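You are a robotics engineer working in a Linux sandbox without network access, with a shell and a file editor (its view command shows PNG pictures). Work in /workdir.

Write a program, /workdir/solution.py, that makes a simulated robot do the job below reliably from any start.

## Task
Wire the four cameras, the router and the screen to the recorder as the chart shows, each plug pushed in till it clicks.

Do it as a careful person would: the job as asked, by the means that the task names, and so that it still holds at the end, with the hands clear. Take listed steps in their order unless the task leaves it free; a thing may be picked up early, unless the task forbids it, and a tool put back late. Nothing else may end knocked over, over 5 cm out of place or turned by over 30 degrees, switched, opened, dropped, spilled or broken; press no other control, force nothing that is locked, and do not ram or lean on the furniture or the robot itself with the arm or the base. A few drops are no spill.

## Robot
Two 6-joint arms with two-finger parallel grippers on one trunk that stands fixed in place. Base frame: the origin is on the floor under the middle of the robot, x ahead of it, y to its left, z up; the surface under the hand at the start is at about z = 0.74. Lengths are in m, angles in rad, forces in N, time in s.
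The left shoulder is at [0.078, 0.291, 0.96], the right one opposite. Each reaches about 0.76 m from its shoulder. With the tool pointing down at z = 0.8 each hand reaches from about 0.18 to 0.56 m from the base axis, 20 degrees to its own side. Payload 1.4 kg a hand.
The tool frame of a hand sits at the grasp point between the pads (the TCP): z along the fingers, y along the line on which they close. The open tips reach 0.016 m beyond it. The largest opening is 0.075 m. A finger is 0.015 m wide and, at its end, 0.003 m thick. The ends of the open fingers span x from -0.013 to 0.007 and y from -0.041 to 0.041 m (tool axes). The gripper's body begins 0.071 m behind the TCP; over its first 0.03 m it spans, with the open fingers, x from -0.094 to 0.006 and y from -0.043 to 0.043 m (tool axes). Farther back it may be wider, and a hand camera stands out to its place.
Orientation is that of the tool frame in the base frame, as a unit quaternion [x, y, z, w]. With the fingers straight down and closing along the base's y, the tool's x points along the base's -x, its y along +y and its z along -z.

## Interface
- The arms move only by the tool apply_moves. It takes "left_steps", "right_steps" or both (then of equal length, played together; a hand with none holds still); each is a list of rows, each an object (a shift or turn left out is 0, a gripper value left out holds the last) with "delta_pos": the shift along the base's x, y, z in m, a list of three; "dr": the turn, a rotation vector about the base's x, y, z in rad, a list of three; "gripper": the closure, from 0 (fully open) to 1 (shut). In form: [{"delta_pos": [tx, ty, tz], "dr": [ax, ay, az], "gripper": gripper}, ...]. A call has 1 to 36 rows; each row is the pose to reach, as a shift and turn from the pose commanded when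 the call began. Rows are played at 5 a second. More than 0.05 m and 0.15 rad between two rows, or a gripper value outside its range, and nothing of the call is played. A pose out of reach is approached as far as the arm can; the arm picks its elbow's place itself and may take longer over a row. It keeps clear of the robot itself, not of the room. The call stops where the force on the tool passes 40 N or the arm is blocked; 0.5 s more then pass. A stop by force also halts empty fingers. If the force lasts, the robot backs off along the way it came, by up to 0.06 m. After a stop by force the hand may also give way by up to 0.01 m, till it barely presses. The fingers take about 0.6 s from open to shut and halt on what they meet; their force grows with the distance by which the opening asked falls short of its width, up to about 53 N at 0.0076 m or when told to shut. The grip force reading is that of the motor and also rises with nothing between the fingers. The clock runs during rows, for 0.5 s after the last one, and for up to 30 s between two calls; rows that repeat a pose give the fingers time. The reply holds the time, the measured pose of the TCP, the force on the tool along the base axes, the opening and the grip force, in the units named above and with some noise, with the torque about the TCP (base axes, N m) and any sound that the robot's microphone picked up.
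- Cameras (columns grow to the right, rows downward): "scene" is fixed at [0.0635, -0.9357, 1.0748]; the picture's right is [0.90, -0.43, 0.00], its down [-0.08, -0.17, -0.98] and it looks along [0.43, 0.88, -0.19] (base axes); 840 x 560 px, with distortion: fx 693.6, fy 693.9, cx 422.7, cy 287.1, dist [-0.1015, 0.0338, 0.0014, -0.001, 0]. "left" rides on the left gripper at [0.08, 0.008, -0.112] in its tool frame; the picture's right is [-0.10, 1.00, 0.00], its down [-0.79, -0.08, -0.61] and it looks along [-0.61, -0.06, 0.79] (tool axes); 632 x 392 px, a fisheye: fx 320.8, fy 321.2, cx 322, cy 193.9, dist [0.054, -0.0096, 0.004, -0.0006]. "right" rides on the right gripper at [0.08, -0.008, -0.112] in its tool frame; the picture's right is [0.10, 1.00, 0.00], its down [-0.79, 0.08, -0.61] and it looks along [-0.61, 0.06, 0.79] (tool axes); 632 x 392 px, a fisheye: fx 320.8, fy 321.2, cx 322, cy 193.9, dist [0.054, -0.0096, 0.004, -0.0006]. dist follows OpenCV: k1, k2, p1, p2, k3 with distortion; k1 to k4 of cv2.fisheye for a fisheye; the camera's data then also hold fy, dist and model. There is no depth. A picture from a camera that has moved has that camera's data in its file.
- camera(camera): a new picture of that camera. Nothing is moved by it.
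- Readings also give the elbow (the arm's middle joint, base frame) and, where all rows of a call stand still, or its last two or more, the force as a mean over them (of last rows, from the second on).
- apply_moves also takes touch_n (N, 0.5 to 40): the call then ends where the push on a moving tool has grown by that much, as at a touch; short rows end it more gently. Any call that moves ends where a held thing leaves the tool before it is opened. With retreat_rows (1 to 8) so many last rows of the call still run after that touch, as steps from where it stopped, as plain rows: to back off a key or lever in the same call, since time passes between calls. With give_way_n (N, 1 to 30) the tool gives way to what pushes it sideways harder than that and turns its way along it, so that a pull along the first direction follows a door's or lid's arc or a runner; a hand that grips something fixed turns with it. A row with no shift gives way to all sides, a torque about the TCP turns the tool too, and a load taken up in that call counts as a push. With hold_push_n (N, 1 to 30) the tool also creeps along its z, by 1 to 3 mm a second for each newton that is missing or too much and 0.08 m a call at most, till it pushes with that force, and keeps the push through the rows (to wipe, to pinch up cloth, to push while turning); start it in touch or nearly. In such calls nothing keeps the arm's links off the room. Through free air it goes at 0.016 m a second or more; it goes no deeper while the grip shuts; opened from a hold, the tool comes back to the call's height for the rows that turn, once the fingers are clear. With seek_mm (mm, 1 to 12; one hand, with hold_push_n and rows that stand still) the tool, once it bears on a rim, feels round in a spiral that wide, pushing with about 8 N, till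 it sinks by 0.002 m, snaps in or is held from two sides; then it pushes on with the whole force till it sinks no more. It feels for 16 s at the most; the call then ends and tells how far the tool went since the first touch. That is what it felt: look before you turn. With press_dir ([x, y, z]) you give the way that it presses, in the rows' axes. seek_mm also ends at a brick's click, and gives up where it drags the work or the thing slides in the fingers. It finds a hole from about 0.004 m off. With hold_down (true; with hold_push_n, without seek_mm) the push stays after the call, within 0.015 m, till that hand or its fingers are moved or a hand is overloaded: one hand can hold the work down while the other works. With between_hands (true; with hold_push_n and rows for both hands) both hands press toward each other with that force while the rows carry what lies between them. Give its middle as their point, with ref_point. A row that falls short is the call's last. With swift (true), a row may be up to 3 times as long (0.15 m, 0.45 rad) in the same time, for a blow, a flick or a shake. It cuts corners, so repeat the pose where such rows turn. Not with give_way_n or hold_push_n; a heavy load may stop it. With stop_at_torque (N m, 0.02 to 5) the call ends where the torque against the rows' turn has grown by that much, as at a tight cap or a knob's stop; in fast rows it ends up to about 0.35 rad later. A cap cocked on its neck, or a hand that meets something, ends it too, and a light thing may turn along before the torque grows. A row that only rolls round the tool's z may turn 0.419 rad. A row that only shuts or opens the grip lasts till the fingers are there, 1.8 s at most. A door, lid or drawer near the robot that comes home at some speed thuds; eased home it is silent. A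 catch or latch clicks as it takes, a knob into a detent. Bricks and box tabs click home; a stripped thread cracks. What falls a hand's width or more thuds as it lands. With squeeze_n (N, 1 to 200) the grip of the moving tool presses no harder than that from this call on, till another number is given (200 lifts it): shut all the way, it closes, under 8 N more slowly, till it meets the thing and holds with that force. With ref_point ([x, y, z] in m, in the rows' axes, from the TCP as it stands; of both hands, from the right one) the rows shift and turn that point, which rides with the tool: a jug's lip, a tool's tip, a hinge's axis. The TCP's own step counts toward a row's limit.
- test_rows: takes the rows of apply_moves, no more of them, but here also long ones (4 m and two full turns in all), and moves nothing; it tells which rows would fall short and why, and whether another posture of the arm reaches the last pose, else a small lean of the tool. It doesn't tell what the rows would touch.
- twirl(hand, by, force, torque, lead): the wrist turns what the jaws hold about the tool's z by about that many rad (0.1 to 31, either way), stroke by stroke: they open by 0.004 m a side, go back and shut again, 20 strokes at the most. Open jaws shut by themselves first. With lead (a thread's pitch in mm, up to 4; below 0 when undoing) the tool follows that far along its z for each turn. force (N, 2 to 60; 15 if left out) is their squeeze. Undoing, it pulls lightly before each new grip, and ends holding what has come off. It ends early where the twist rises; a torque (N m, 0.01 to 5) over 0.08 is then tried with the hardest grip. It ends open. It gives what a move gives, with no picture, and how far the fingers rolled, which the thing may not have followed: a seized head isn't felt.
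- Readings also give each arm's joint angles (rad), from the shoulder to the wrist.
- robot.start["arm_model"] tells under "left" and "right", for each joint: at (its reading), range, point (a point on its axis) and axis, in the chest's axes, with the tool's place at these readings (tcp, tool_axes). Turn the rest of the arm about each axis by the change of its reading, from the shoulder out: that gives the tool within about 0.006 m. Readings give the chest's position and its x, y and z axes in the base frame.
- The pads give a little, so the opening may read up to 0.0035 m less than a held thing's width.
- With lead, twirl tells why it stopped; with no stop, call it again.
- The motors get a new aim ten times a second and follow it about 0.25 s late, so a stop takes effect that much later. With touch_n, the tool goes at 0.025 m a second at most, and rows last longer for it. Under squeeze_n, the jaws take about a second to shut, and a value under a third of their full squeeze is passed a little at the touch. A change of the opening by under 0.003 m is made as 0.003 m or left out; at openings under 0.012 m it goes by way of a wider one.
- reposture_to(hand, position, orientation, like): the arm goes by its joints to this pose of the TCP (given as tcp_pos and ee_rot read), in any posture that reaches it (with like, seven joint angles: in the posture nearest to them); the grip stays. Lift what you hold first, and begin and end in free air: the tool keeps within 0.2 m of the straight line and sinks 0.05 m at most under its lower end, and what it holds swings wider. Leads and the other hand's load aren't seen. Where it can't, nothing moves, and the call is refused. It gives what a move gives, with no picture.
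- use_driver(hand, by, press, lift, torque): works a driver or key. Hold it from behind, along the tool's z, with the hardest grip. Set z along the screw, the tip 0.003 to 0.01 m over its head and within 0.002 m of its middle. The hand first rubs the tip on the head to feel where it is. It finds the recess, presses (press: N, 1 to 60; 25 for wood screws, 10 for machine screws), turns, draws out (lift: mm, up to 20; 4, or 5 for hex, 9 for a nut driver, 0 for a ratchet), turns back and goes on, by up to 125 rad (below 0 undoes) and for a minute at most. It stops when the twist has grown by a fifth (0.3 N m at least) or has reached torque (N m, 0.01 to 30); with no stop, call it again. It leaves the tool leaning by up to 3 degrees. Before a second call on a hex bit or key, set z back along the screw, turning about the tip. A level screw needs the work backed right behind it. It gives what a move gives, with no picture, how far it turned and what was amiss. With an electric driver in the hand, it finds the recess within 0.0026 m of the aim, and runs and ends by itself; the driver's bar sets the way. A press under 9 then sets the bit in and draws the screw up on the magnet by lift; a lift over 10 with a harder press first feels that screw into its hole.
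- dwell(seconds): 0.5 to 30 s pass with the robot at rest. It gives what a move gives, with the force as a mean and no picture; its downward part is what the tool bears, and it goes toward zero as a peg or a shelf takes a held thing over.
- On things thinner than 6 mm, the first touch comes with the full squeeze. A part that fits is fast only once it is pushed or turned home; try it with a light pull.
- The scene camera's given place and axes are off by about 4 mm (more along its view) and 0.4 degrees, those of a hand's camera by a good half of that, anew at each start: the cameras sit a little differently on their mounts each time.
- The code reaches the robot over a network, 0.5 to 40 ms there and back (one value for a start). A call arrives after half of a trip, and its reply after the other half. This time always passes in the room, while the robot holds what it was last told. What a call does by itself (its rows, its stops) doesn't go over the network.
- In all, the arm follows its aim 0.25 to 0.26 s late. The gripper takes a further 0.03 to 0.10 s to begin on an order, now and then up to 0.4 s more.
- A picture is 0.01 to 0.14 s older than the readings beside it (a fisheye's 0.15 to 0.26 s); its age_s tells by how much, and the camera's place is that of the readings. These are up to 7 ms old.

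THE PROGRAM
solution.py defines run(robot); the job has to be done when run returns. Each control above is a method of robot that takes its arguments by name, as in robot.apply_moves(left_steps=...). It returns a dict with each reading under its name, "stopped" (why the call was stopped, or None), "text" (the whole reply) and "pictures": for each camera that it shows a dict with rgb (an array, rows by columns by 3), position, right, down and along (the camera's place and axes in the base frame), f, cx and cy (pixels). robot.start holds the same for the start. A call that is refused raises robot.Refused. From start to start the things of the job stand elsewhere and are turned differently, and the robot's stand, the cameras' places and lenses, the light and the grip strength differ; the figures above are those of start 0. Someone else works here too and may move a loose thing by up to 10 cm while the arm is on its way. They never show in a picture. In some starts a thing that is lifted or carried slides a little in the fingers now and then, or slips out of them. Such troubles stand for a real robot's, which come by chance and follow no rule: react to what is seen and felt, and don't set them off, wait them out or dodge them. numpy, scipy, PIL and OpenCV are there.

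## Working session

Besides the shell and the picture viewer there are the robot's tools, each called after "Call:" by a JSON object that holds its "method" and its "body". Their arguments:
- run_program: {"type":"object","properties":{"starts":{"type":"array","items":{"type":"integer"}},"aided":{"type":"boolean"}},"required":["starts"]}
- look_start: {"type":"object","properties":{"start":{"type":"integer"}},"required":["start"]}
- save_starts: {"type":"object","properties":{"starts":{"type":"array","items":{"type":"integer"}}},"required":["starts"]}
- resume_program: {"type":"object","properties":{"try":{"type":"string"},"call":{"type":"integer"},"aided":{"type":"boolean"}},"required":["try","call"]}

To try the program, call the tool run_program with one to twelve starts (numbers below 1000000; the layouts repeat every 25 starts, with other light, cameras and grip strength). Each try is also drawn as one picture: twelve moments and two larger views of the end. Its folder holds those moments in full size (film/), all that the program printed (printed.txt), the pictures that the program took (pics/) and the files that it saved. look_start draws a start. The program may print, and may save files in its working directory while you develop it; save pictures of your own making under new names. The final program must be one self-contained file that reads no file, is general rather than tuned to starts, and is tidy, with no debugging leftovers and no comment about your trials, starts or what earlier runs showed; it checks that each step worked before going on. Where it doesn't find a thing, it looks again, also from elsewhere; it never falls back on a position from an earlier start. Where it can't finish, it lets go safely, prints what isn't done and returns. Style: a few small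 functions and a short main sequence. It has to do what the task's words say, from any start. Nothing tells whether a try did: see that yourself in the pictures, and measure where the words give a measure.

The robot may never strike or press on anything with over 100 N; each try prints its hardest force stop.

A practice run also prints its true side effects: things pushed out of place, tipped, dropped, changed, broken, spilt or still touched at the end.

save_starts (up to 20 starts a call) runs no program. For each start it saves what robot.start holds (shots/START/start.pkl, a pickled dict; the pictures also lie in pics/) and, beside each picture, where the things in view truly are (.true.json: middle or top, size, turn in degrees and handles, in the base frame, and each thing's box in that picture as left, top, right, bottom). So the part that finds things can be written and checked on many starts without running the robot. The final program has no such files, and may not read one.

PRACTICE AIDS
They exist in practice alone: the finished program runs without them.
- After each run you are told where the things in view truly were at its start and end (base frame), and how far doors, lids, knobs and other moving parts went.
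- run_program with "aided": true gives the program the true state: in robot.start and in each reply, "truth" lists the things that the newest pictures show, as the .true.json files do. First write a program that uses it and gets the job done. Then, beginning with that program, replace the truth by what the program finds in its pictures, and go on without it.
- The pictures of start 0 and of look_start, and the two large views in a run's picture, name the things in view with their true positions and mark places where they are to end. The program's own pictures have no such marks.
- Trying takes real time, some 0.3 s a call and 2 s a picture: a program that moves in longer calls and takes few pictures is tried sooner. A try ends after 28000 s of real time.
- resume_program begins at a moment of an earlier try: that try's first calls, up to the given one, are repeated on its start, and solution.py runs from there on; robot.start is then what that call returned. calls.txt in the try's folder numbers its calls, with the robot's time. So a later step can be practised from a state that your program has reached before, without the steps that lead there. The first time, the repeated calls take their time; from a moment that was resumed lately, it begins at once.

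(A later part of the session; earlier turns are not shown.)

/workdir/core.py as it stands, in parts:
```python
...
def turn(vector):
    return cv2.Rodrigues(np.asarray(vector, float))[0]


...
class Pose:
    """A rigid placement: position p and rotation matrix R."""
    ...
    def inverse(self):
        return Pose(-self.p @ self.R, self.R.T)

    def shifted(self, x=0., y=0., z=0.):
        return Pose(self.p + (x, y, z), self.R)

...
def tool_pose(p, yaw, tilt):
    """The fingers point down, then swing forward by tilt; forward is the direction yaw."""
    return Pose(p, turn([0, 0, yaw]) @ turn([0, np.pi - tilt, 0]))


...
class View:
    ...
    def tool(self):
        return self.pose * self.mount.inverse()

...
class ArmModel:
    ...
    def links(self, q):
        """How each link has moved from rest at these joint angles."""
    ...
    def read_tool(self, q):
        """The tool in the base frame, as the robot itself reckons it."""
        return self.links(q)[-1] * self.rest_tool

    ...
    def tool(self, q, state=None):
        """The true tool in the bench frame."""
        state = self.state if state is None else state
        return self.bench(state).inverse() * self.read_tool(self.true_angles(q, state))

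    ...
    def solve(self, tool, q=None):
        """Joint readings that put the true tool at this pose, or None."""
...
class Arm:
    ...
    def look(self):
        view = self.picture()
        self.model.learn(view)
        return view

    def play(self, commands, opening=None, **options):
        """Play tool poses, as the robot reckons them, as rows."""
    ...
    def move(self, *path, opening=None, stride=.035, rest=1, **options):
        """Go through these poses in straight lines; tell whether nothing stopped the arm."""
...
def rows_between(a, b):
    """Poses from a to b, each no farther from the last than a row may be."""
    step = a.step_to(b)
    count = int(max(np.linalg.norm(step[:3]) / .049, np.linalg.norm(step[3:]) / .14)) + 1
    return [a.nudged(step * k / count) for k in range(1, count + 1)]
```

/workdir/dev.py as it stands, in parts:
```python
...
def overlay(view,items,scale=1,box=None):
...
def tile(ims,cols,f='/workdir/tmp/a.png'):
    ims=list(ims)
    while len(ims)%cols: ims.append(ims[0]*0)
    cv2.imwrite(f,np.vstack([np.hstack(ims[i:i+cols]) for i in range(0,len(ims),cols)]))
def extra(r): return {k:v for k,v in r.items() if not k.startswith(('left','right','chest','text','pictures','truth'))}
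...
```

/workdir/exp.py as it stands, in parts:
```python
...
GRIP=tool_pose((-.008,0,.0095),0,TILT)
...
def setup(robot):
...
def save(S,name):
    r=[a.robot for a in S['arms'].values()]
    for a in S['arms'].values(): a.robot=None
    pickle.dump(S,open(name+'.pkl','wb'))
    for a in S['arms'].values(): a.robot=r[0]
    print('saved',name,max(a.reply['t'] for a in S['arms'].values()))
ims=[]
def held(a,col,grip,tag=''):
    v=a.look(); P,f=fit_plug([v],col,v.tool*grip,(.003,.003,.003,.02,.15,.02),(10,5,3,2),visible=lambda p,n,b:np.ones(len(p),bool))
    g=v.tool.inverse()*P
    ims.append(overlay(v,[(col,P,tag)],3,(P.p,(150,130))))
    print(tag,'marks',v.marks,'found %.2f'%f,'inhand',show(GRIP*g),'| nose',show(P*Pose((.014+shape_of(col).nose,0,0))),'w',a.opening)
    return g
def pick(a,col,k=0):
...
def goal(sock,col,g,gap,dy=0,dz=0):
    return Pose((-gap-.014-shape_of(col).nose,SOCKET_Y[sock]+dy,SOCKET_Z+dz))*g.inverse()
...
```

View /workdir/tmp/a.png

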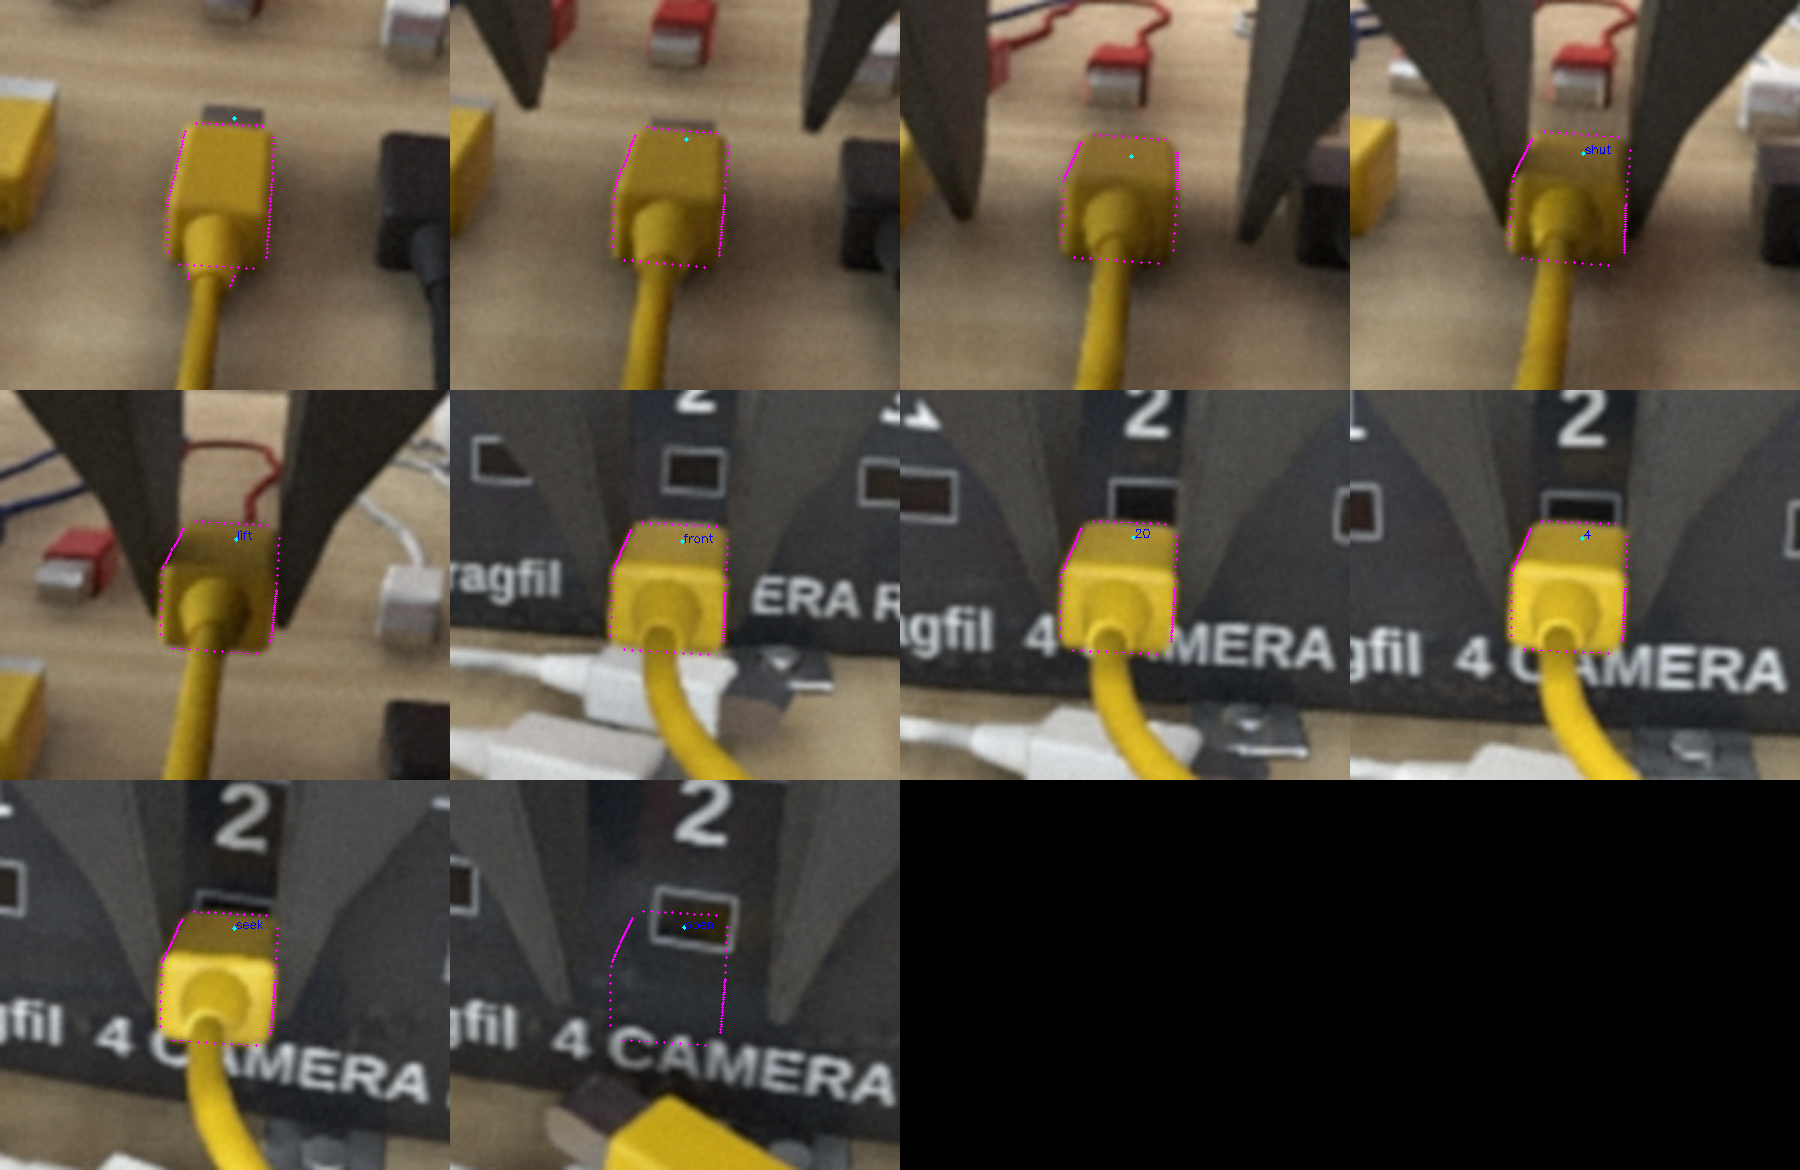

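```bash
cd /workdir; cat runs/006_start9/calls.txt | tr '\n' ';'; cat >> dev.py <<'EOF'
class Logged:
    """Development wrapper: records every call and reply."""
    def __init__(s,robot):
        s.robot=robot; s.start=robot.start; s.Refused=robot.Refused; s.n=0; s.t=0
        s.f=open('calls.pkl','wb'); s.dump(('start',{},robot.start))
    def dump(s,c):
        r=dict(c[2]); r['pictures']={k:{**p,'rgb':None} for k,p in r.get('pictures',{}).items()}
        pickle.dump((c[0],c[1],r),s.f); s.f.flush()
    def __getattr__(s,name):
        def f(**kw):
            r=getattr(s.robot,name)(**kw); s.n+=1; s.dump((name,kw,r)); s.t=r.get('t',s.t)
            e={k:v for k,v in extra(r).items() if k not in('t','taken') and v}
            if e: print(f'   [#{s.n} t={s.t}]',e)
            return r
        return f
def calls(d):
    out=[]
    with open(d+'/calls.pkl','rb') as f:
        while True:
            try: out.append(pickle.load(f))
            except EOFError: return out
EOF
cat >> exp.py <<'EOF'
def jac(a,q,point):
    m=a.model; links=m.links(q); now=links[-1]*m.rest_tool
    axes=np.array([l.R@x for l,x in zip(links,m.axes)]); arms=now(point)-np.array([l(p) for l,p in zip(links,m.points)])
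    return np.vstack([np.cross(axes,arms).T,axes.T])
def torques(a): return jac(a,a.model.q,np.zeros(3)).T@np.r_[a.reply[a.side+'_ft_force'],a.reply[a.side+'_wrist_torque']]
def playq(a,qs,**kw):
    cs=[a.command]
    for q in qs: cs+=rows_between(cs[-1],a.model.read_tool(q))
    return a.play(cs[1:],**kw)
EOF
cat > solution.py <<'EOF'
import sys; sys.path.insert(0,'/workdir')
from exp import *
def run(robot):
    sys.stdout=open('out.txt','w',buffering=1); robot=Logged(robot)
    S=setup(robot); a=S['arms']['right']; col='yellow'
    K=np.array([80,80,80,10,10,10.])
    try:
        g=pick(a,col)
        a.move(goal('2',col,g,.05)); g=held(a,col,g,'front')
        a.move(goal('2',col,g,.02),stride=.006); S['g']=g=held(a,col,g,'20'); save(S,'s1'); print(robot.n)
        a.move(goal('2',col,g,.004,dy=.02),goal('2',col,g,-.003,dy=.02),stride=.004); g=held(a,col,g,'4')
        q0=a.model.q.copy(); nose=g((.027,0,0))
        for F in (3,6,9,12,16,20,25,30,20,10,0):
            qc=q0+jac(a,q0,nose)[0]*F/K
            playq(a,[qc]*3); print(F,'lag',(qc-a.model.q)*1000,'moved',(a.model.q-q0)*1000,'K',-torques(a)/(qc-a.model.q),a.reply['right_ft_force'],a.reply.get('right_mean force'))
            if F in (6,16,30,0): g=held(a,col,g,str(F))
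    finally: tile(ims,4)
EOF
```

```text
1 1.4 s apply_moves;2 2.8 s apply_moves;3 4.7 s apply_moves;4 4.7 s camera;5 8.0 s apply_moves;6 8.1 s camera;7 10.1 s apply_moves;8 10.1 s camera;9 12.9 s apply_moves;10 12.9 s camera;11 15.1 s apply_moves;12 15.1 s camera;13 18.9 s apply_moves;14 18.9 s camera;15 19.9 s apply_moves;16 20.0 s camera;17 21.4 s apply_moves;18 21.4 s camera;19 22.6 s apply_moves;20 22.6 s camera;21 24.2 s apply_moves;22 24.2 s camera;23 27.6 s apply_moves;24 27.7 s camera;25 29.7 s apply_moves;26 29.7 s camera;27 31.5 s apply_moves;28 31.5 s camera;29 49.9 s apply_moves;30 49.9 s camera;31 50.7 s apply_moves;32 50.7 s camera;33 51.9 s apply_moves;34 51.9 s camera;35 52.0 s camera;
```

Call:
{"method": "run_program", "body": {"starts": [9]}}

```text
start 9: the program ran to its end; ended at 47 s after 43 calls; force stops 1, the hardest at 40 N; side effects: dc yellow lead b is still touched; picture: runs/007_start9/film.png
truly, at the start (base frame, m): blue lead middle [0.356, 0.192, 0.743]; blue plug middle [0.304, 0.05, 0.746], turned 167.0 degrees; blue plug middle [0.343, 0.042, 0.746], turned 167.0 degrees; yellow lead middle [0.4, -0.244, 0.743]; yellow plug middle [0.384, -0.093, 0.746], turned 1.0 degrees; yellow plug middle [0.424, -0.097, 0.746], turned -2.0 degrees; green lead middle [0.279, -0.3, 0.743]; green plug middle [0.306, -0.151, 0.746], turned -18.0 degrees; green plug middle [0.344, -0.164, 0.746], turned -18.0 degrees; red lead middle [0.417, 0.163, 0.743]; red plug middle [0.384, 0.016, 0.746], turned 175.0 degrees; red plug middle [0.424, 0.012, 0.746], turned 175.0 degrees; white lead middle [0.503, 0.137, 0.743]; white plug middle [0.472, -0.006, 0.746], turned 166.0 degrees; white plug middle [0.511, -0.015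, 0.746], turned 166.0 degrees; black lead middle [0.467, -0.244, 0.743]
truly, at the end (base frame, m): blue lead middle [0.356, 0.192, 0.743]; blue plug middle [0.304, 0.05, 0.746], turned 167.0 degrees; blue plug middle [0.343, 0.042, 0.746], turned 167.0 degrees; yellow lead middle [0.429, -0.131, 0.753]; yellow plug middle [0.38, -0.038, 0.746], turned -21.0 degrees; yellow plug middle [0.523, -0.004, 0.783], turned -90.0 degrees; green lead middle [0.279, -0.3, 0.743]; green plug middle [0.306, -0.151, 0.746], turned -18.0 degrees; green plug middle [0.344, -0.164, 0.746], turned -18.0 degrees; red lead middle [0.417, 0.163, 0.743]; red plug middle [0.384, 0.016, 0.746], turned 175.0 degrees; red plug middle [0.424, 0.012, 0.746], turned 175.0 degrees; white lead middle [0.503, 0.137, 0.743]; white plug middle [0.472, -0.006, 0.746], turned 166.0 degrees; white plug middle [0.511, -0.015, 0.746], turned 166.0 degrees; black lead middle [0.467, -0.244, 0.743]
```

```bash
cd /workdir; tail -n +9 $(ls -d runs/* | tail -1)/out.txt; grep '\[#' $(ls -d runs/* | tail -1)/out.txt
```

```text
[-125.6  -56.6    6.5] ypr[87.3  0.8 -0.9] 0.6768060836501901
err [-1.8 -1.2 -1.3] [-0.1, -0.4, 1.4]
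shut marks 11 found 0.62 inhand [4.6 1.2 1. ] ypr[ 1.4 -0.6 -2.6] | nose [-127.5  -26.3    5.6] ypr[88.9 -0.3 -2.4] w 0.0151
lift marks 11 found 0.66 inhand [3.3 0.9 0.9] ypr[-0.5  0.5 -4. ] | nose [-126.3  -27.5   34.9] ypr[86.6  0.8 -3.6] w 0.0151
front marks 14 found 0.84 inhand [0.7 0.3 2.1] ypr[ 0.3 -1.5 -2.4] | nose [-54.5  21.1  43.9] ypr[ 1.1 -1.6  1.2] w 0.0151
20 marks 11 found 0.86 inhand [2.7 0.6 1.8] ypr[ 0.1 -1.9 -2.4] | nose [-20.6  24.4  43. ] ypr[ 0.  -0.2  0. ] w 0.0151
saved s1 30.1
26
4 marks 11 found 0.90 inhand [1.3 0.4 2.2] ypr[ 0.6 -0.8 -2. ] | nose [ 0.4 42.2 43.8] ypr[0.6 1.2 0.2] w 0.0151
3 lag [ -9.6  -4.3  -8.1 -55.3  24.2  -3.6] moved [-1.6 -1.  -2.2 -0.5  2.8  4.1] K [ 59.6 133.  128.6  12.    6.8  -3.3] [-3.2, -0.8, -0.2] [-2.37, 0.52, -0.32]
6 lag [ -19.4   -9.9  -18.2 -108.8   50.8   -3. ] moved [-3.1 -0.8 -2.5 -2.8  3.2  4.1] K [96.8 53.8 67.7  7.7  9.5 14.8] [-5.4, 0.7, 0.2] [-5.44, 0.65, -0.38]
6 marks 11 found 0.91 inhand [1.3 0.4 2.3] ypr[ 0.6 -0.7 -1.8] | nose [ 0.8 42.2 44. ] ypr[0.5 1.2 0.5] w 0.0151
9 lag [ -29.9  -15.2  -27.8 -164.7   75.7   -4.3] moved [-3.9 -0.7 -3.2 -2.8  5.2  5.9] K [ 72.8  65.9  87.4  10.5   8.4 -16.6] [-8.8, -1.0, 0.7] [-10.67, -1.83, -0.74]
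12 lag [ -40.1  -20.5  -37.6 -218.   101.    -3.9] moved [-4.9 -0.8 -3.9 -5.3  6.9  6.1] K [82.6 94.9 97.8 11.3  9.9 -3.1] [-12.5, -0.8, -0.2] [-13.28, -1.74, -0.97]
16 lag [ -54.   -28.3  -49.6 -291.   134.6   -4. ] moved [-5.9 -0.1 -5.7 -6.7  9.3  6.9] K [71.4 63.5 78.7  9.4  8.7 -0.9] [-14.2, -0.7, 0.6] [-15.43, -0.89, -0.33]
16 marks 11 found 0.91 inhand [1.  0.3 2.4] ypr[ 0.7 -0.7 -1.6] | nose [ 0.5 42.3 44.3] ypr[0.6 1.2 0.6] w 0.0151
20 lag [ -67.4  -35.9  -61.7 -364.7  167.8   -5.4] moved [-7.5  0.4 -7.4 -7.4 12.1  9. ] K [86.8 67.4 69.9  8.  10.7 16. ] [-16.3, 2.3, -0.4] [-16.18, 1.17, -0.65]
25 lag [ -84.9  -44.1  -79.3 -455.2  208.9   -8.4] moved [ -8.8  -0.1  -7.  -10.   16.   13. ] K [80.2 50.7 67.9  8.3  9.4 11. ] [-21.9, 0.9, 1.3] [-22.13, 1.39, -0.34]
   [#38 t=42.1] {'stopped': 'stopped in row 3 (right hand): the arm was blocked; the commanded pose is now the measured one', 'stops so far': 1, 'stopped in row 3 (right hand)': 'the arm was blocked; the commanded pose is now the measured one'}
30 lag [ -99.7  -44.4  -96.6 -628.2  292.6   -3.5] moved [-12.7  -8.7  -7.   70.  -22.8   9. ] K [ -4.1  31.   29.7   3.2  -0.3 -85.2] [-6.6, -5.3, 0.3] [-25.5, 1.49, -1.2]
30 marks 11 found 0.88 inhand [0.5 0.5 2.1] ypr[ 0.4 -1.6 -1. ] | nose [-8.8 34.3 41.7] ypr[0.1 3.4 0.9] w 0.0151
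   [#40 t=44.0] {'stopped': 'stopped in row 7 (right hand): the force on the tool passed its limit at 40 N (the readings are from after the stop); the commanded pose is now the measured one', 'stops so far': '2, the hardest at 40 N', 'stopped in row 7 (right hand)': 'the force on the tool passed its limit at 40 N (the readings are from after the stop); the commanded pose is now the measured one'}
20 lag [ -70.7  -34.1  -68.8 -420.7  146.6   11.7] moved [-4.2 -1.4 -0.3 48.6 33.3 -8. ] K [-3.9  6.7  1.2  0.1 -0.   5.4] [0.7, -0.3, -0.4] [-36.5, -10.01, 8.7]
   [#41 t=45.5] {'stops so far': '2, the hardest at 40 N'}
10 lag [ -31.3  -18.9  -30.5 -199.7   48.3    4.7] moved [-6.2  1.2 -4.  13.6 41.7 -2.9] K [ 84.   65.1 126.5  14.   12.8  30.5] [-14.3, -3.2, 1.9] [-16.4, -5.51, 3.29]
   [#42 t=46.9] {'stops so far': '2, the hardest at 40 N'}
0 lag [ -0.1   0.6   0.  -10.5 -20.8  -0.1] moved [ 0.1 -0.6 -0.  10.5 20.8  0.1] K [   616.3   -234.4 -36666.9     87.6      3.1  -2029.6] [-3.5, -2.2, 1.3] [-3.53, -2.75, 1.23]
0 marks 11 found 0.90 inhand [0.3 0.4 2.1] ypr[ 0.5 -1.6 -1.1] | nose [-0.3 35.7 43.4] ypr[-0.2  0.2 -0.3] w 0.0151
   [#38 t=42.1] {'stopped': 'stopped in row 3 (right hand): the arm was blocked; the commanded pose is now the measured one', 'stops so far': 1, 'stopped in row 3 (right hand)': 'the arm was blocked; the commanded pose is now the measured one'}
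   [#40 t=44.0] {'stopped': 'stopped in row 7 (right hand): the force on the tool passed its limit at 40 N (the readings are from after the stop); the commanded pose is now the measured one', 'stops so far': '2, the hardest at 40 N', 'stopped in row 7 (right hand)': 'the force on the tool passed its limit at 40 N (the readings are from after the stop); the commanded pose is now the measured one'}
   [#41 t=45.5] {'stops so far': '2, the hardest at 40 N'}
   [#42 t=46.9] {'stops so far': '2, the hardest at 40 N'}
```

```bash
cd /workdir; echo /workdir/runs/007_start9/s1.pkl > tmp/resume; cat > solution.py <<'EOF'
import sys; sys.path.insert(0,'/workdir')
from exp import *
K=np.array([80,80,80,10,10,10.])
def run(robot):
    sys.stdout=open('out.txt','w',buffering=1); robot=Logged(robot)
    S=setup(robot); a=S['arms']['right']; col='yellow'
    g=GRIP.inverse()*Pose((.001,.0004,.0022),turn([-.03,-.014,.01])); N=g*Pose((.027,0,0))
    def at(tag):
        v=a.look(); return f'{tag} {(a.tool*N).p*1000}'
    try:
      for dy,dz in [(0,3),(0,2),(0,1),(0,-1),(0,-2),(0,-3),(3,0),(2,0),(-2,0),(-3,0),(1.5,1.5),(-1.5,-1.5),(0,0),(0,0),(0,0)]:
        a.move(goal('2',col,g,.025,dy/1000,dz/1000),stride=.006); s=at('back')
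        a.move(goal('2',col,g,.0,dy/1000,dz/1000),stride=.003); s+=at(' near')
        q0=a.model.q.copy(); playq(a,[q0+jac(a,q0,N.p)[0]*F/K for F in (2,3,4,5,5)]); s+=at(' 5N')
        print(dy,dz,s,a.reply['right_mean force'])
      q0=a.model.solve(goal('2',col,g,-.013),a.model.q)
      for F in (6,8,10,12,14,16,19,22,25,10,0):
            qc=q0+jac(a,q0,N.p)[0]*F/K
            playq(a,[qc]*2); print(F,at(''),a.reply.get('right_mean force'))
      held(a,col,g,'in')
      for F in (-3,-5,0):
            qc=q0+jac(a,q0,N.p)[0]*F/K
            playq(a,[qc]*2); print(F,at(''),a.reply.get('right_mean force'))
      a.play([a.command]*3,.03); held(a,col,g,'open')
      a.move(a.tool.shifted(-.02,0,.04)); v=a.look(); ims.append(overlay(v,[(col,Pose((-.014,.023,.045)),'')],3,((-.01,.023,.045),(150,130))))
      a.move(tool_pose((-.04,0,.1),1.,.3)); v=a.look(); ims.append(overlay(v,[(col,Pose((-.014,.023,.045)),'')],3,((-.01,.023,.045),(150,130))))
    finally: tile(ims,4)
EOF
```

```text
(no output)
```

Call:
{"method": "resume_program", "body": {"try": "007_start9", "call": 25}}

```text
start 9: the program crashed; ended at 30 s after 0 calls; force stops 0; side effects: dc yellow lead b is still touched; picture: runs/008_start9/film.png
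truly, at the start (base frame, m): blue lead middle [0.356, 0.192, 0.743]; blue plug middle [0.304, 0.05, 0.746], turned 167.0 degrees; blue plug middle [0.343, 0.042, 0.746], turned 167.0 degrees; yellow lead middle [0.4, -0.244, 0.743]; yellow plug middle [0.384, -0.093, 0.746], turned 1.0 degrees; yellow plug middle [0.424, -0.097, 0.746], turned -2.0 degrees; green lead middle [0.279, -0.3, 0.743]; green plug middle [0.306, -0.151, 0.746], turned -18.0 degrees; green plug middle [0.344, -0.164, 0.746], turned -18.0 degrees; red lead middle [0.417, 0.163, 0.743]; red plug middle [0.384, 0.016, 0.746], turned 175.0 degrees; red plug middle [0.424, 0.012, 0.746], turned 175.0 degrees; white lead middle [0.503, 0.137, 0.743]; white plug middle [0.472, -0.006, 0.746], turned 166.0 degrees; white plug middle [0.511, -0.015, 0.746], turned 166.0 degrees; black lead middle [0.467, -0.244, 0.743]
truly, at the end (base frame, m): blue lead middle [0.356, 0.192, 0.743]; blue plug middle [0.304, 0.05, 0.746], turned 167.0 degrees; blue plug middle [0.343, 0.042, 0.746], turned 167.0 degrees; yellow lead middle [0.416, -0.14, 0.753]; yellow plug middle [0.382, -0.038, 0.746], turned -18.0 degrees; yellow plug middle [0.501, -0.016, 0.783], turned -89.0 degrees; green lead middle [0.279, -0.3, 0.743]; green plug middle [0.306, -0.151, 0.746], turned -18.0 degrees; green plug middle [0.344, -0.164, 0.746], turned -18.0 degrees; red lead middle [0.417, 0.163, 0.743]; red plug middle [0.384, 0.016, 0.746], turned 175.0 degrees; red plug middle [0.424, 0.012, 0.746], turned 175.0 degrees; white lead middle [0.503, 0.137, 0.743]; white plug middle [0.472, -0.006, 0.746], turned 166.0 degrees; white plug middle [0.511, -0.015, 0.746], turned 166.0 degrees; black lead middle [0.467,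 -0.244, 0.743]
Traceback (most recent call last):
  File "solution.py", line 6, in run
    S=setup(robot); a=S['arms']['right']; col='yellow'
  File "/workdir/exp.py", line 10, in setup
    arms={s:Arm(robot,s) for s in ('left','right')}
            ~~~^^^^^^^^^
  File "/workdir/core.py", line 585, in __init__
    self.model = ArmModel(robot.start, side)
                 ~~~~~~~~^^^^^^^^^^^^^^^^^^^
  File "/workdir/core.py", line 284, in __init__
    model, picture = start["arm_model"][side], start["pictures"][side]
                                               ~~~~~~~~~~~~~~~~~^^^^^^
KeyError: 'left'
```

```bash
cd /workdir; cat $(ls -d runs/* | tail -1)/out.txt
```

```text
(no output)
```

View /workdir/tmp/a.png

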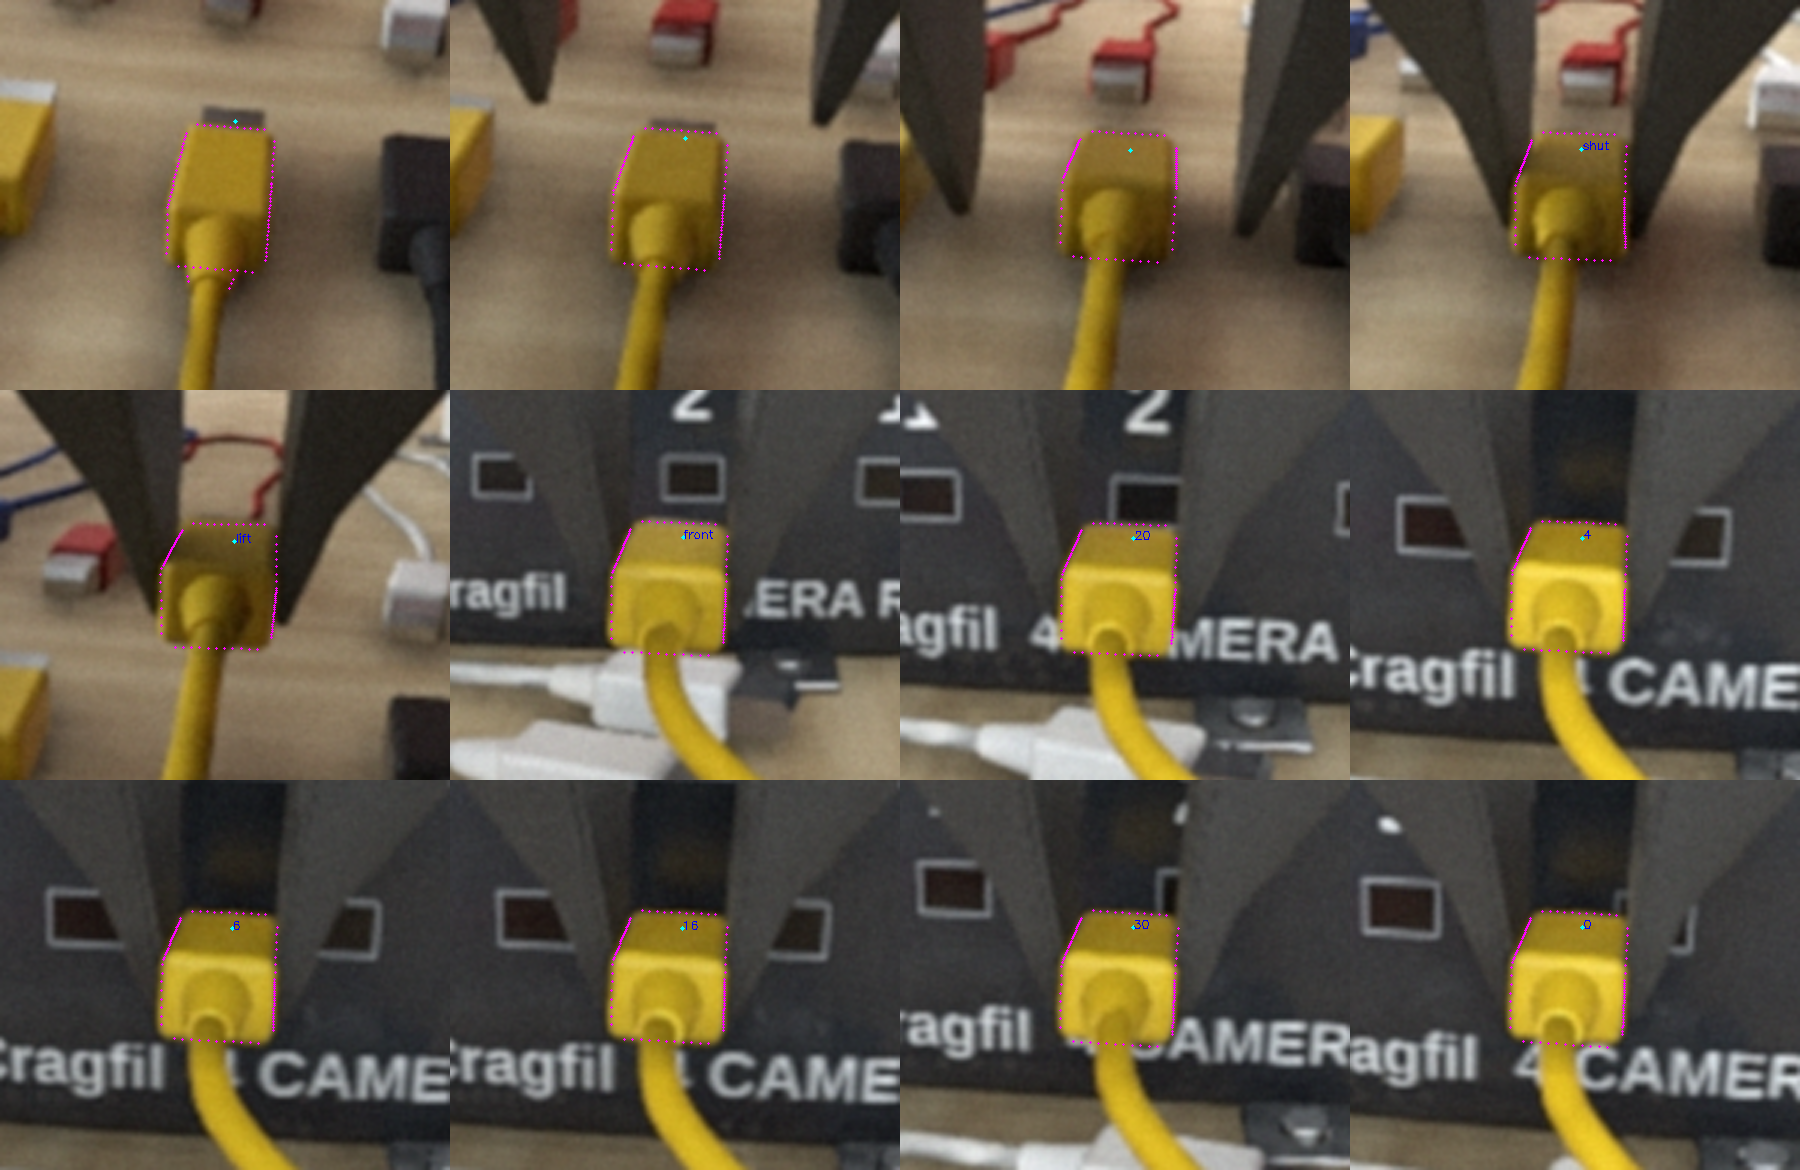

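```bash
cd /workdir && ls && cat build.sh && cat src/10_geometry.py src/20_view.py
```

```text
__pycache__
ba.py
base.py
build.sh
cam.py
core.py
dev.py
exp.py
kin.py
kin2.py
kinfit.py
marks.py
mont.py
pics
plot.py
runs
shots
solution.py
src
start0
t1.py
t2.py
t3.py
t4.py
tmp
cat /workdir/src/*.py > /workdir/core.py
"""Wire four cameras, a router and a screen to a recorder.

Everything is planned in the bench frame: its origin lies on the table under the middle of the
recorder's front, x points into the devices, y to the left and z up.  Each arm learns where it
truly is in that frame from the labels and sockets that its hand camera sees.
"""
from dataclasses import dataclass
from functools import cached_property, lru_cache
from itertools import combinations, product

import cv2
import numpy as np
from scipy.spatial.transform import Rotation

# The chart: the colour of each lead, its socket on the recorder and the device that it serves.
CHART = {"white": ("NET", "ROUTER"), "black": ("SCREEN", "MONITOR"), "blue": ("1", "GATE"),
         "red": ("4", "JETTY"), "yellow": ("2", "YARD"), "green": ("3", "PORCH")}

# The row of devices: y of each socket, all at one height in the plane x = 0.
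SOCKET_Y = {"YARD": .3650, "GATE": .2899, "ROUTER": .2019, "NET": .1150, "1": .0690, "2": .0230,
            "3": -.0229, "4": -.0689, "SCREEN": -.1149, "MONITOR": -.2077, "JETTY": -.3094, "PORCH": -.3842}
SOCKET_Z = .045


# ---------------------------------------------------------------- geometry

def turn(vector):
    return cv2.Rodrigues(np.asarray(vector, float))[0]


def turn_vector(matrix):
    return Rotation.from_matrix(matrix).as_rotvec()


def unit(v):
    return v / (np.linalg.norm(v, axis=-1, keepdims=True) + 1e-12)


def wrap(angle):
    return (angle + np.pi) % (2 * np.pi) - np.pi


class Pose:
    """A rigid placement: position p and rotation matrix R."""

    def __init__(self, p=(0, 0, 0), R=np.eye(3)):
        self.p, self.R = np.array(p, float), R

    def __mul__(self, other):
        return Pose(self.p + self.R @ other.p, self.R @ other.R)

    def __call__(self, points):
        return np.asarray(points) @ self.R.T + self.p

    def inverse(self):
        return Pose(-self.p @ self.R, self.R.T)

    def shifted(self, x=0., y=0., z=0.):
        return Pose(self.p + (x, y, z), self.R)

    def nudged(self, step):
        """This pose after a shift and a turn (six numbers) in its own axes."""
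        return self * Pose(step[:3], turn(step[3:]))

    def step_to(self, other):
        between = self.inverse() * other
        return np.r_[between.p, turn_vector(between.R)]

    @property
    def heading(self):
        return np.arctan2(self.R[1, 0], self.R[0, 0])


def level(p, yaw=0.):
    return Pose(p, turn([0, 0, yaw]))


def tool_pose(p, yaw, tilt):
    """The fingers point down, then swing forward by tilt; forward is the direction yaw."""
    return Pose(p, turn([0, 0, yaw]) @ turn([0, np.pi - tilt, 0]))


def tool_yaw(tool):
    return np.arctan2(-tool.R[0, 1], tool.R[1, 1])


def slopes(function, x, h=1e-5):
    """The value of a vector function and its Jacobian."""
    value = function(x)
    return value, np.stack([(function(x + h * e) - value) / h for e in np.eye(len(x))], axis=1)


def robust_fit(misfit, x, information, rounds=6):
    """Minimise misfit (in standard deviations) with a Gaussian prior about zero; outliers fade."""
    for k in range(rounds):
        e, J = slopes(misfit, x)
        scale = max(2., 1.5 * np.median(abs(e))) if k < rounds - 2 else 2.
        w = 1 / (1 + (e / scale) ** 2)
        known = J.T @ (J * w[:, None]) + information
        x = x - np.linalg.solve(known, J.T @ (w * e) + information @ x)
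    return x, np.linalg.inv(known)


def peak_offset(a, b, c):
    return (a - c) / (2 * (a - 2 * b + c) - 1e-9)


# ---------------------------------------------------------------- pictures

def finger_corners(side, opening):
    """Corners of a hull round one finger (side is 1 or -1), in the tool frame."""
    hull = np.array([(.006, 0, .016), (.006, .003, .016), (-.003, 0, .016), (-.003, .003, .016),
                     (.003, 0, -.071), (.003, .026, -.056), (.003, .026, -.068), (-.07, 0, -.071)])
    return (hull + (0, opening / 2, 0)) * (1, side, 1)


class View:
    """A picture of a hand camera with its lens and its place in the bench frame."""

    def __init__(self, picture, pose, mount, opening):
        self.rgb = picture["rgb"]
        self.focal = np.array([picture["f"], picture["fy"]])
        self.centre = np.array([picture["cx"], picture["cy"]])
        self.lens = np.array(picture["dist"], float)
        self.pose, self.mount, self.opening = pose, mount, opening
        self.marks, self.likenesses = 0, {}

    @property
    def tool(self):
        return self.pose * self.mount.inverse()

    def pixels(self, points, pose=None):
        pose = pose or self.pose
        v = (np.asarray(points) - pose.p) @ pose.R
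        r = np.hypot(v[..., 0], v[..., 1]) + 1e-12
        a = np.arctan2(r, v[..., 2])
        bent = a * np.polyval(np.r_[self.lens[::-1], 1], a * a)
        return v[..., :2] * (bent / r)[..., None] * self.focal + self.centre

    def rays(self, pixels):
        v = (np.asarray(pixels) - self.centre) / self.focal
        a = bent = np.linalg.norm(v, axis=-1, keepdims=True) + 1e-12
        for _ in range(4):
            a = bent / np.polyval(np.r_[self.lens[::-1], 1], a * a)
        return np.concatenate([v / bent * np.sin(a), np.cos(a)], axis=-1) @ self.pose.R.T

    def at_height(self, pixels, z):
        rays = self.rays(pixels)
        return self.pose.p + rays * (z - self.pose.p[2]) / np.minimum(rays[..., 2:], -1e-3)

    def inside(self, pixels):
        return np.all((pixels >= 0) & (pixels <= np.array(self.rgb.shape[1::-1]) - 1), axis=-1)

    @cached_property
    def grey(self):
        return cv2.cvtColor(self.rgb, cv2.COLOR_RGB2GRAY).astype(np.float32)

    @cached_property
    def smooth(self):
        return cv2.GaussianBlur(self.rgb.astype(np.float32), (0, 0), .7)

    @cached_property
    def clear(self):
        """1 where the camera looks past its own gripper, else 0."""
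        mask = np.ones(self.rgb.shape[:2], np.uint8)
        body = [(x, y, z) for x in (-.094, -.04, .006) for y in np.linspace(-.046, .046, 5) for z in (-.069, -.11)]
        for part in (finger_corners(1, self.opening), finger_corners(-1, self.opening), body):
            cv2.fillConvexPoly(mask, cv2.convexHull(self.pixels(part, self.mount).round().astype(np.int32)), 0)
        return cv2.erode(mask, np.ones((7, 7), np.uint8)).astype(np.float32)


def sample(image, pixels):
    """The image's values at these pixels; zero outside it."""
    where = np.asarray(pixels, np.float32)
    values = cv2.remap(image, where.reshape(len(where), -1, 2), None, cv2.INTER_LINEAR)
    return values.reshape(where.shape[:-1] + image.shape[2:])


# ---------------------------------------------------------------- the fronts of the devices

# Print on the fronts: text, y and z of its middle, width and height (mm); light ink 1, dark ink -1.
PRINT = [("YARD", 365.6, 65.05, 40, 10.6, -1), ("GATE", 290.1, 65.1, 40, 10.6, -1),
         ("ROUTER", 201.8, 65, 40, 7, -1), ("NET", 114.8, 65.2, 33, 11.6, 1), ("1", 68.9, 65.1, 8.5, 11.6, 1),
         ("2", 23.5, 65.15, 8.5, 11.6, 1), ("3", -22.6, 64.75, 8.7, 11.6, 1), ("4", -69.1, 64.75, 9.3, 11.6, 1),
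         ("SCREEN", -114.4, 65.1, 40, 7, 1), ("SCREEN", -207.35, 65, 40, 7, 1),
         ("JETTY", -309.15, 65, 40, 9, -1), ("PORCH", -384, 65.05, 40, 8, -1), ("4", 43.3, 15.9, 7, 8.7, 1),
         ("CAMERA", 9, 16.2, 54.5, 8.7, 1), ("RECORDER", -57.9, 16.1, 71, 8.7, 1)]
# The typeface: blank before, width of and blank after each letter, in thousandths of its size.
LETTERS = dict(A=(25, 672, 25), C=(41, 651, 30), D=(67, 613, 42), E=(67, 561, 39), G=(41, 681, 56),
               H=(67, 588, 67), J=(15, 475, 66), M=(67, 699, 67), N=(67, 588, 67), O=(41, 695, 42),
               P=(67, 566, 34), R=(67, 635, 20), S=(29, 599, 39), T=(11, 589, 11), U=(60, 601, 61),
               Y=(17, 633, 17))
DOTS = 8  # dots per millimetre in the drawings of the marks


def draw_letter(letter):
    sheet = np.zeros((160, 160), np.uint8)
    cv2.putText(sheet, letter, (20, 110), cv2.FONT_HERSHEY_SIMPLEX, 3.4, 255, 15)
    if letter == "1":
        cv2.line(sheet, (38, 110), (76, 110), 255, 13)
    x, y, w, h = cv2.boundingRect(sheet)
    return sheet[y:y + h, x:x + w] / 255


def draw_word(text, width, height):
    ends = np.cumsum([LETTERS.get(letter, (40, 476, 40)) for letter in text]).reshape(-1, 3)[:, :2]
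    ends = ((ends - ends.min()) / np.ptp(ends) * width * DOTS).round().astype(int)
    sheet = np.zeros((int(height * DOTS), ends.max()))
    for letter, (a, b) in zip(text, ends):
        sheet[:, a:b] = cv2.resize(draw_letter(letter), (b - a, len(sheet)), interpolation=cv2.INTER_AREA)
    return sheet


def draw_socket(name):
    width, height = (15.2, 5.8) if name in CHART["black"] else (13, 9.3)
    rim, hole = (-.3, -1) if name in ("YARD", "GATE", "ROUTER", "JETTY", "PORCH") else (.8, -.3)
    return np.pad(np.full((int(height * DOTS), int(width * DOTS)), float(hole)), 7, constant_values=rim)


def with_margin(sheet):
    spare = [int(np.ceil(n / DOTS / 2 + 2)) * 2 * DOTS - n for n in sheet.shape]
    return np.pad(sheet, [(n // 2, n - n // 2) for n in spare]).astype(np.float32)


@lru_cache(None)
def front_marks():
    """Every label and socket, as its place in the bench frame and a drawing of it."""
    words = [((.0003, y / 1000, z / 1000), ink * draw_word(text, w, h)) for text, y, z, w, h, ink in PRINT]
    sockets = [((0, y, SOCKET_Z), draw_socket(name)) for name, y in SOCKET_Y.items()]
    return [(np.array(place), with_margin(sheet)) for place, sheet in words + sockets]


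def match_mark(view, place, drawing, reach, grain):
    """Where on the front plane the view shows this mark, within reach (mm across and up), or None."""
    half = np.array(drawing.shape) / DOTS / 2000
    probe = view.pixels(place + [(0, 0, 0), (0, .001, 0), (0, 0, .001)])
    blur = np.linalg.norm(np.linalg.inv((probe[1:] - probe[0]).T), axis=1)
    if reach[0] < 20:
        area = [(0, a * half[1], b * half[0]) for a in np.linspace(-1, 1, 7) for b in (-1, 1)]
        if blur.max() > 2.6 or sample(view.clear, view.pixels(place + area)).min() < .5:
            return None
    blur = np.minimum(blur, 2) * DOTS * .9
    wanted = cv2.GaussianBlur(drawing, (0, 0), sigmaX=blur[0], sigmaY=blur[1], borderType=cv2.BORDER_REPLICATE)
    wanted = cv2.resize(wanted, None, fx=1 / DOTS / grain, fy=1 / DOTS / grain, interpolation=cv2.INTER_AREA)
    spare = (np.array(reach) / grain).astype(int)
    y, z = np.meshgrid(*[((n - 1) / 2 - np.arange(n)) * grain / 1000 for n in wanted.shape[::-1] + 2 * spare])
    seen = sample(view.grey, view.pixels(place + np.dstack([0 * y, y, z])))
    score = cv2.matchTemplate(seen, wanted, cv2.TM_CCOEFF_NORMED)
    _, best, _, (i, j) = cv2.minMaxLoc(score)
    if best < .65 or not (0 < i < 2 * spare[0] and 0 < j < 2 * spare[1]):
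        return None
    at = np.array([i + peak_offset(*score[j, i - 1:i + 2]), j + peak_offset(*score[j - 1:j + 2, i])])
    return place + np.r_[0, (spare - at) * grain / 1000]


def match_marks(view, reach, grain):
    """Marks that the view shows and that agree with one another: their places and their pixels."""
    pairs = [(place, match_mark(view, place, drawing, reach, grain)) for place, drawing in front_marks()]
    pairs = np.array([pair for pair in pairs if pair[1] is not None]).reshape(-1, 2, 3)
    if reach[0] > 5:
        a, b = (pairs[..., 1] + 1j * pairs[..., 2]).T
        agreed = np.zeros(len(a), bool)
        for i, j in combinations(range(len(a)), 2):
            stretch = (b[i] - b[j]) / (a[i] - a[j])
            near = abs(b[i] + stretch * (a - a[i]) - b) < .005
            if abs(stretch - 1) < .2 and near.sum() > agreed.sum():
                agreed = near
        pairs = pairs[agreed]
    return pairs[:, 0], view.pixels(pairs[:, 1])
```

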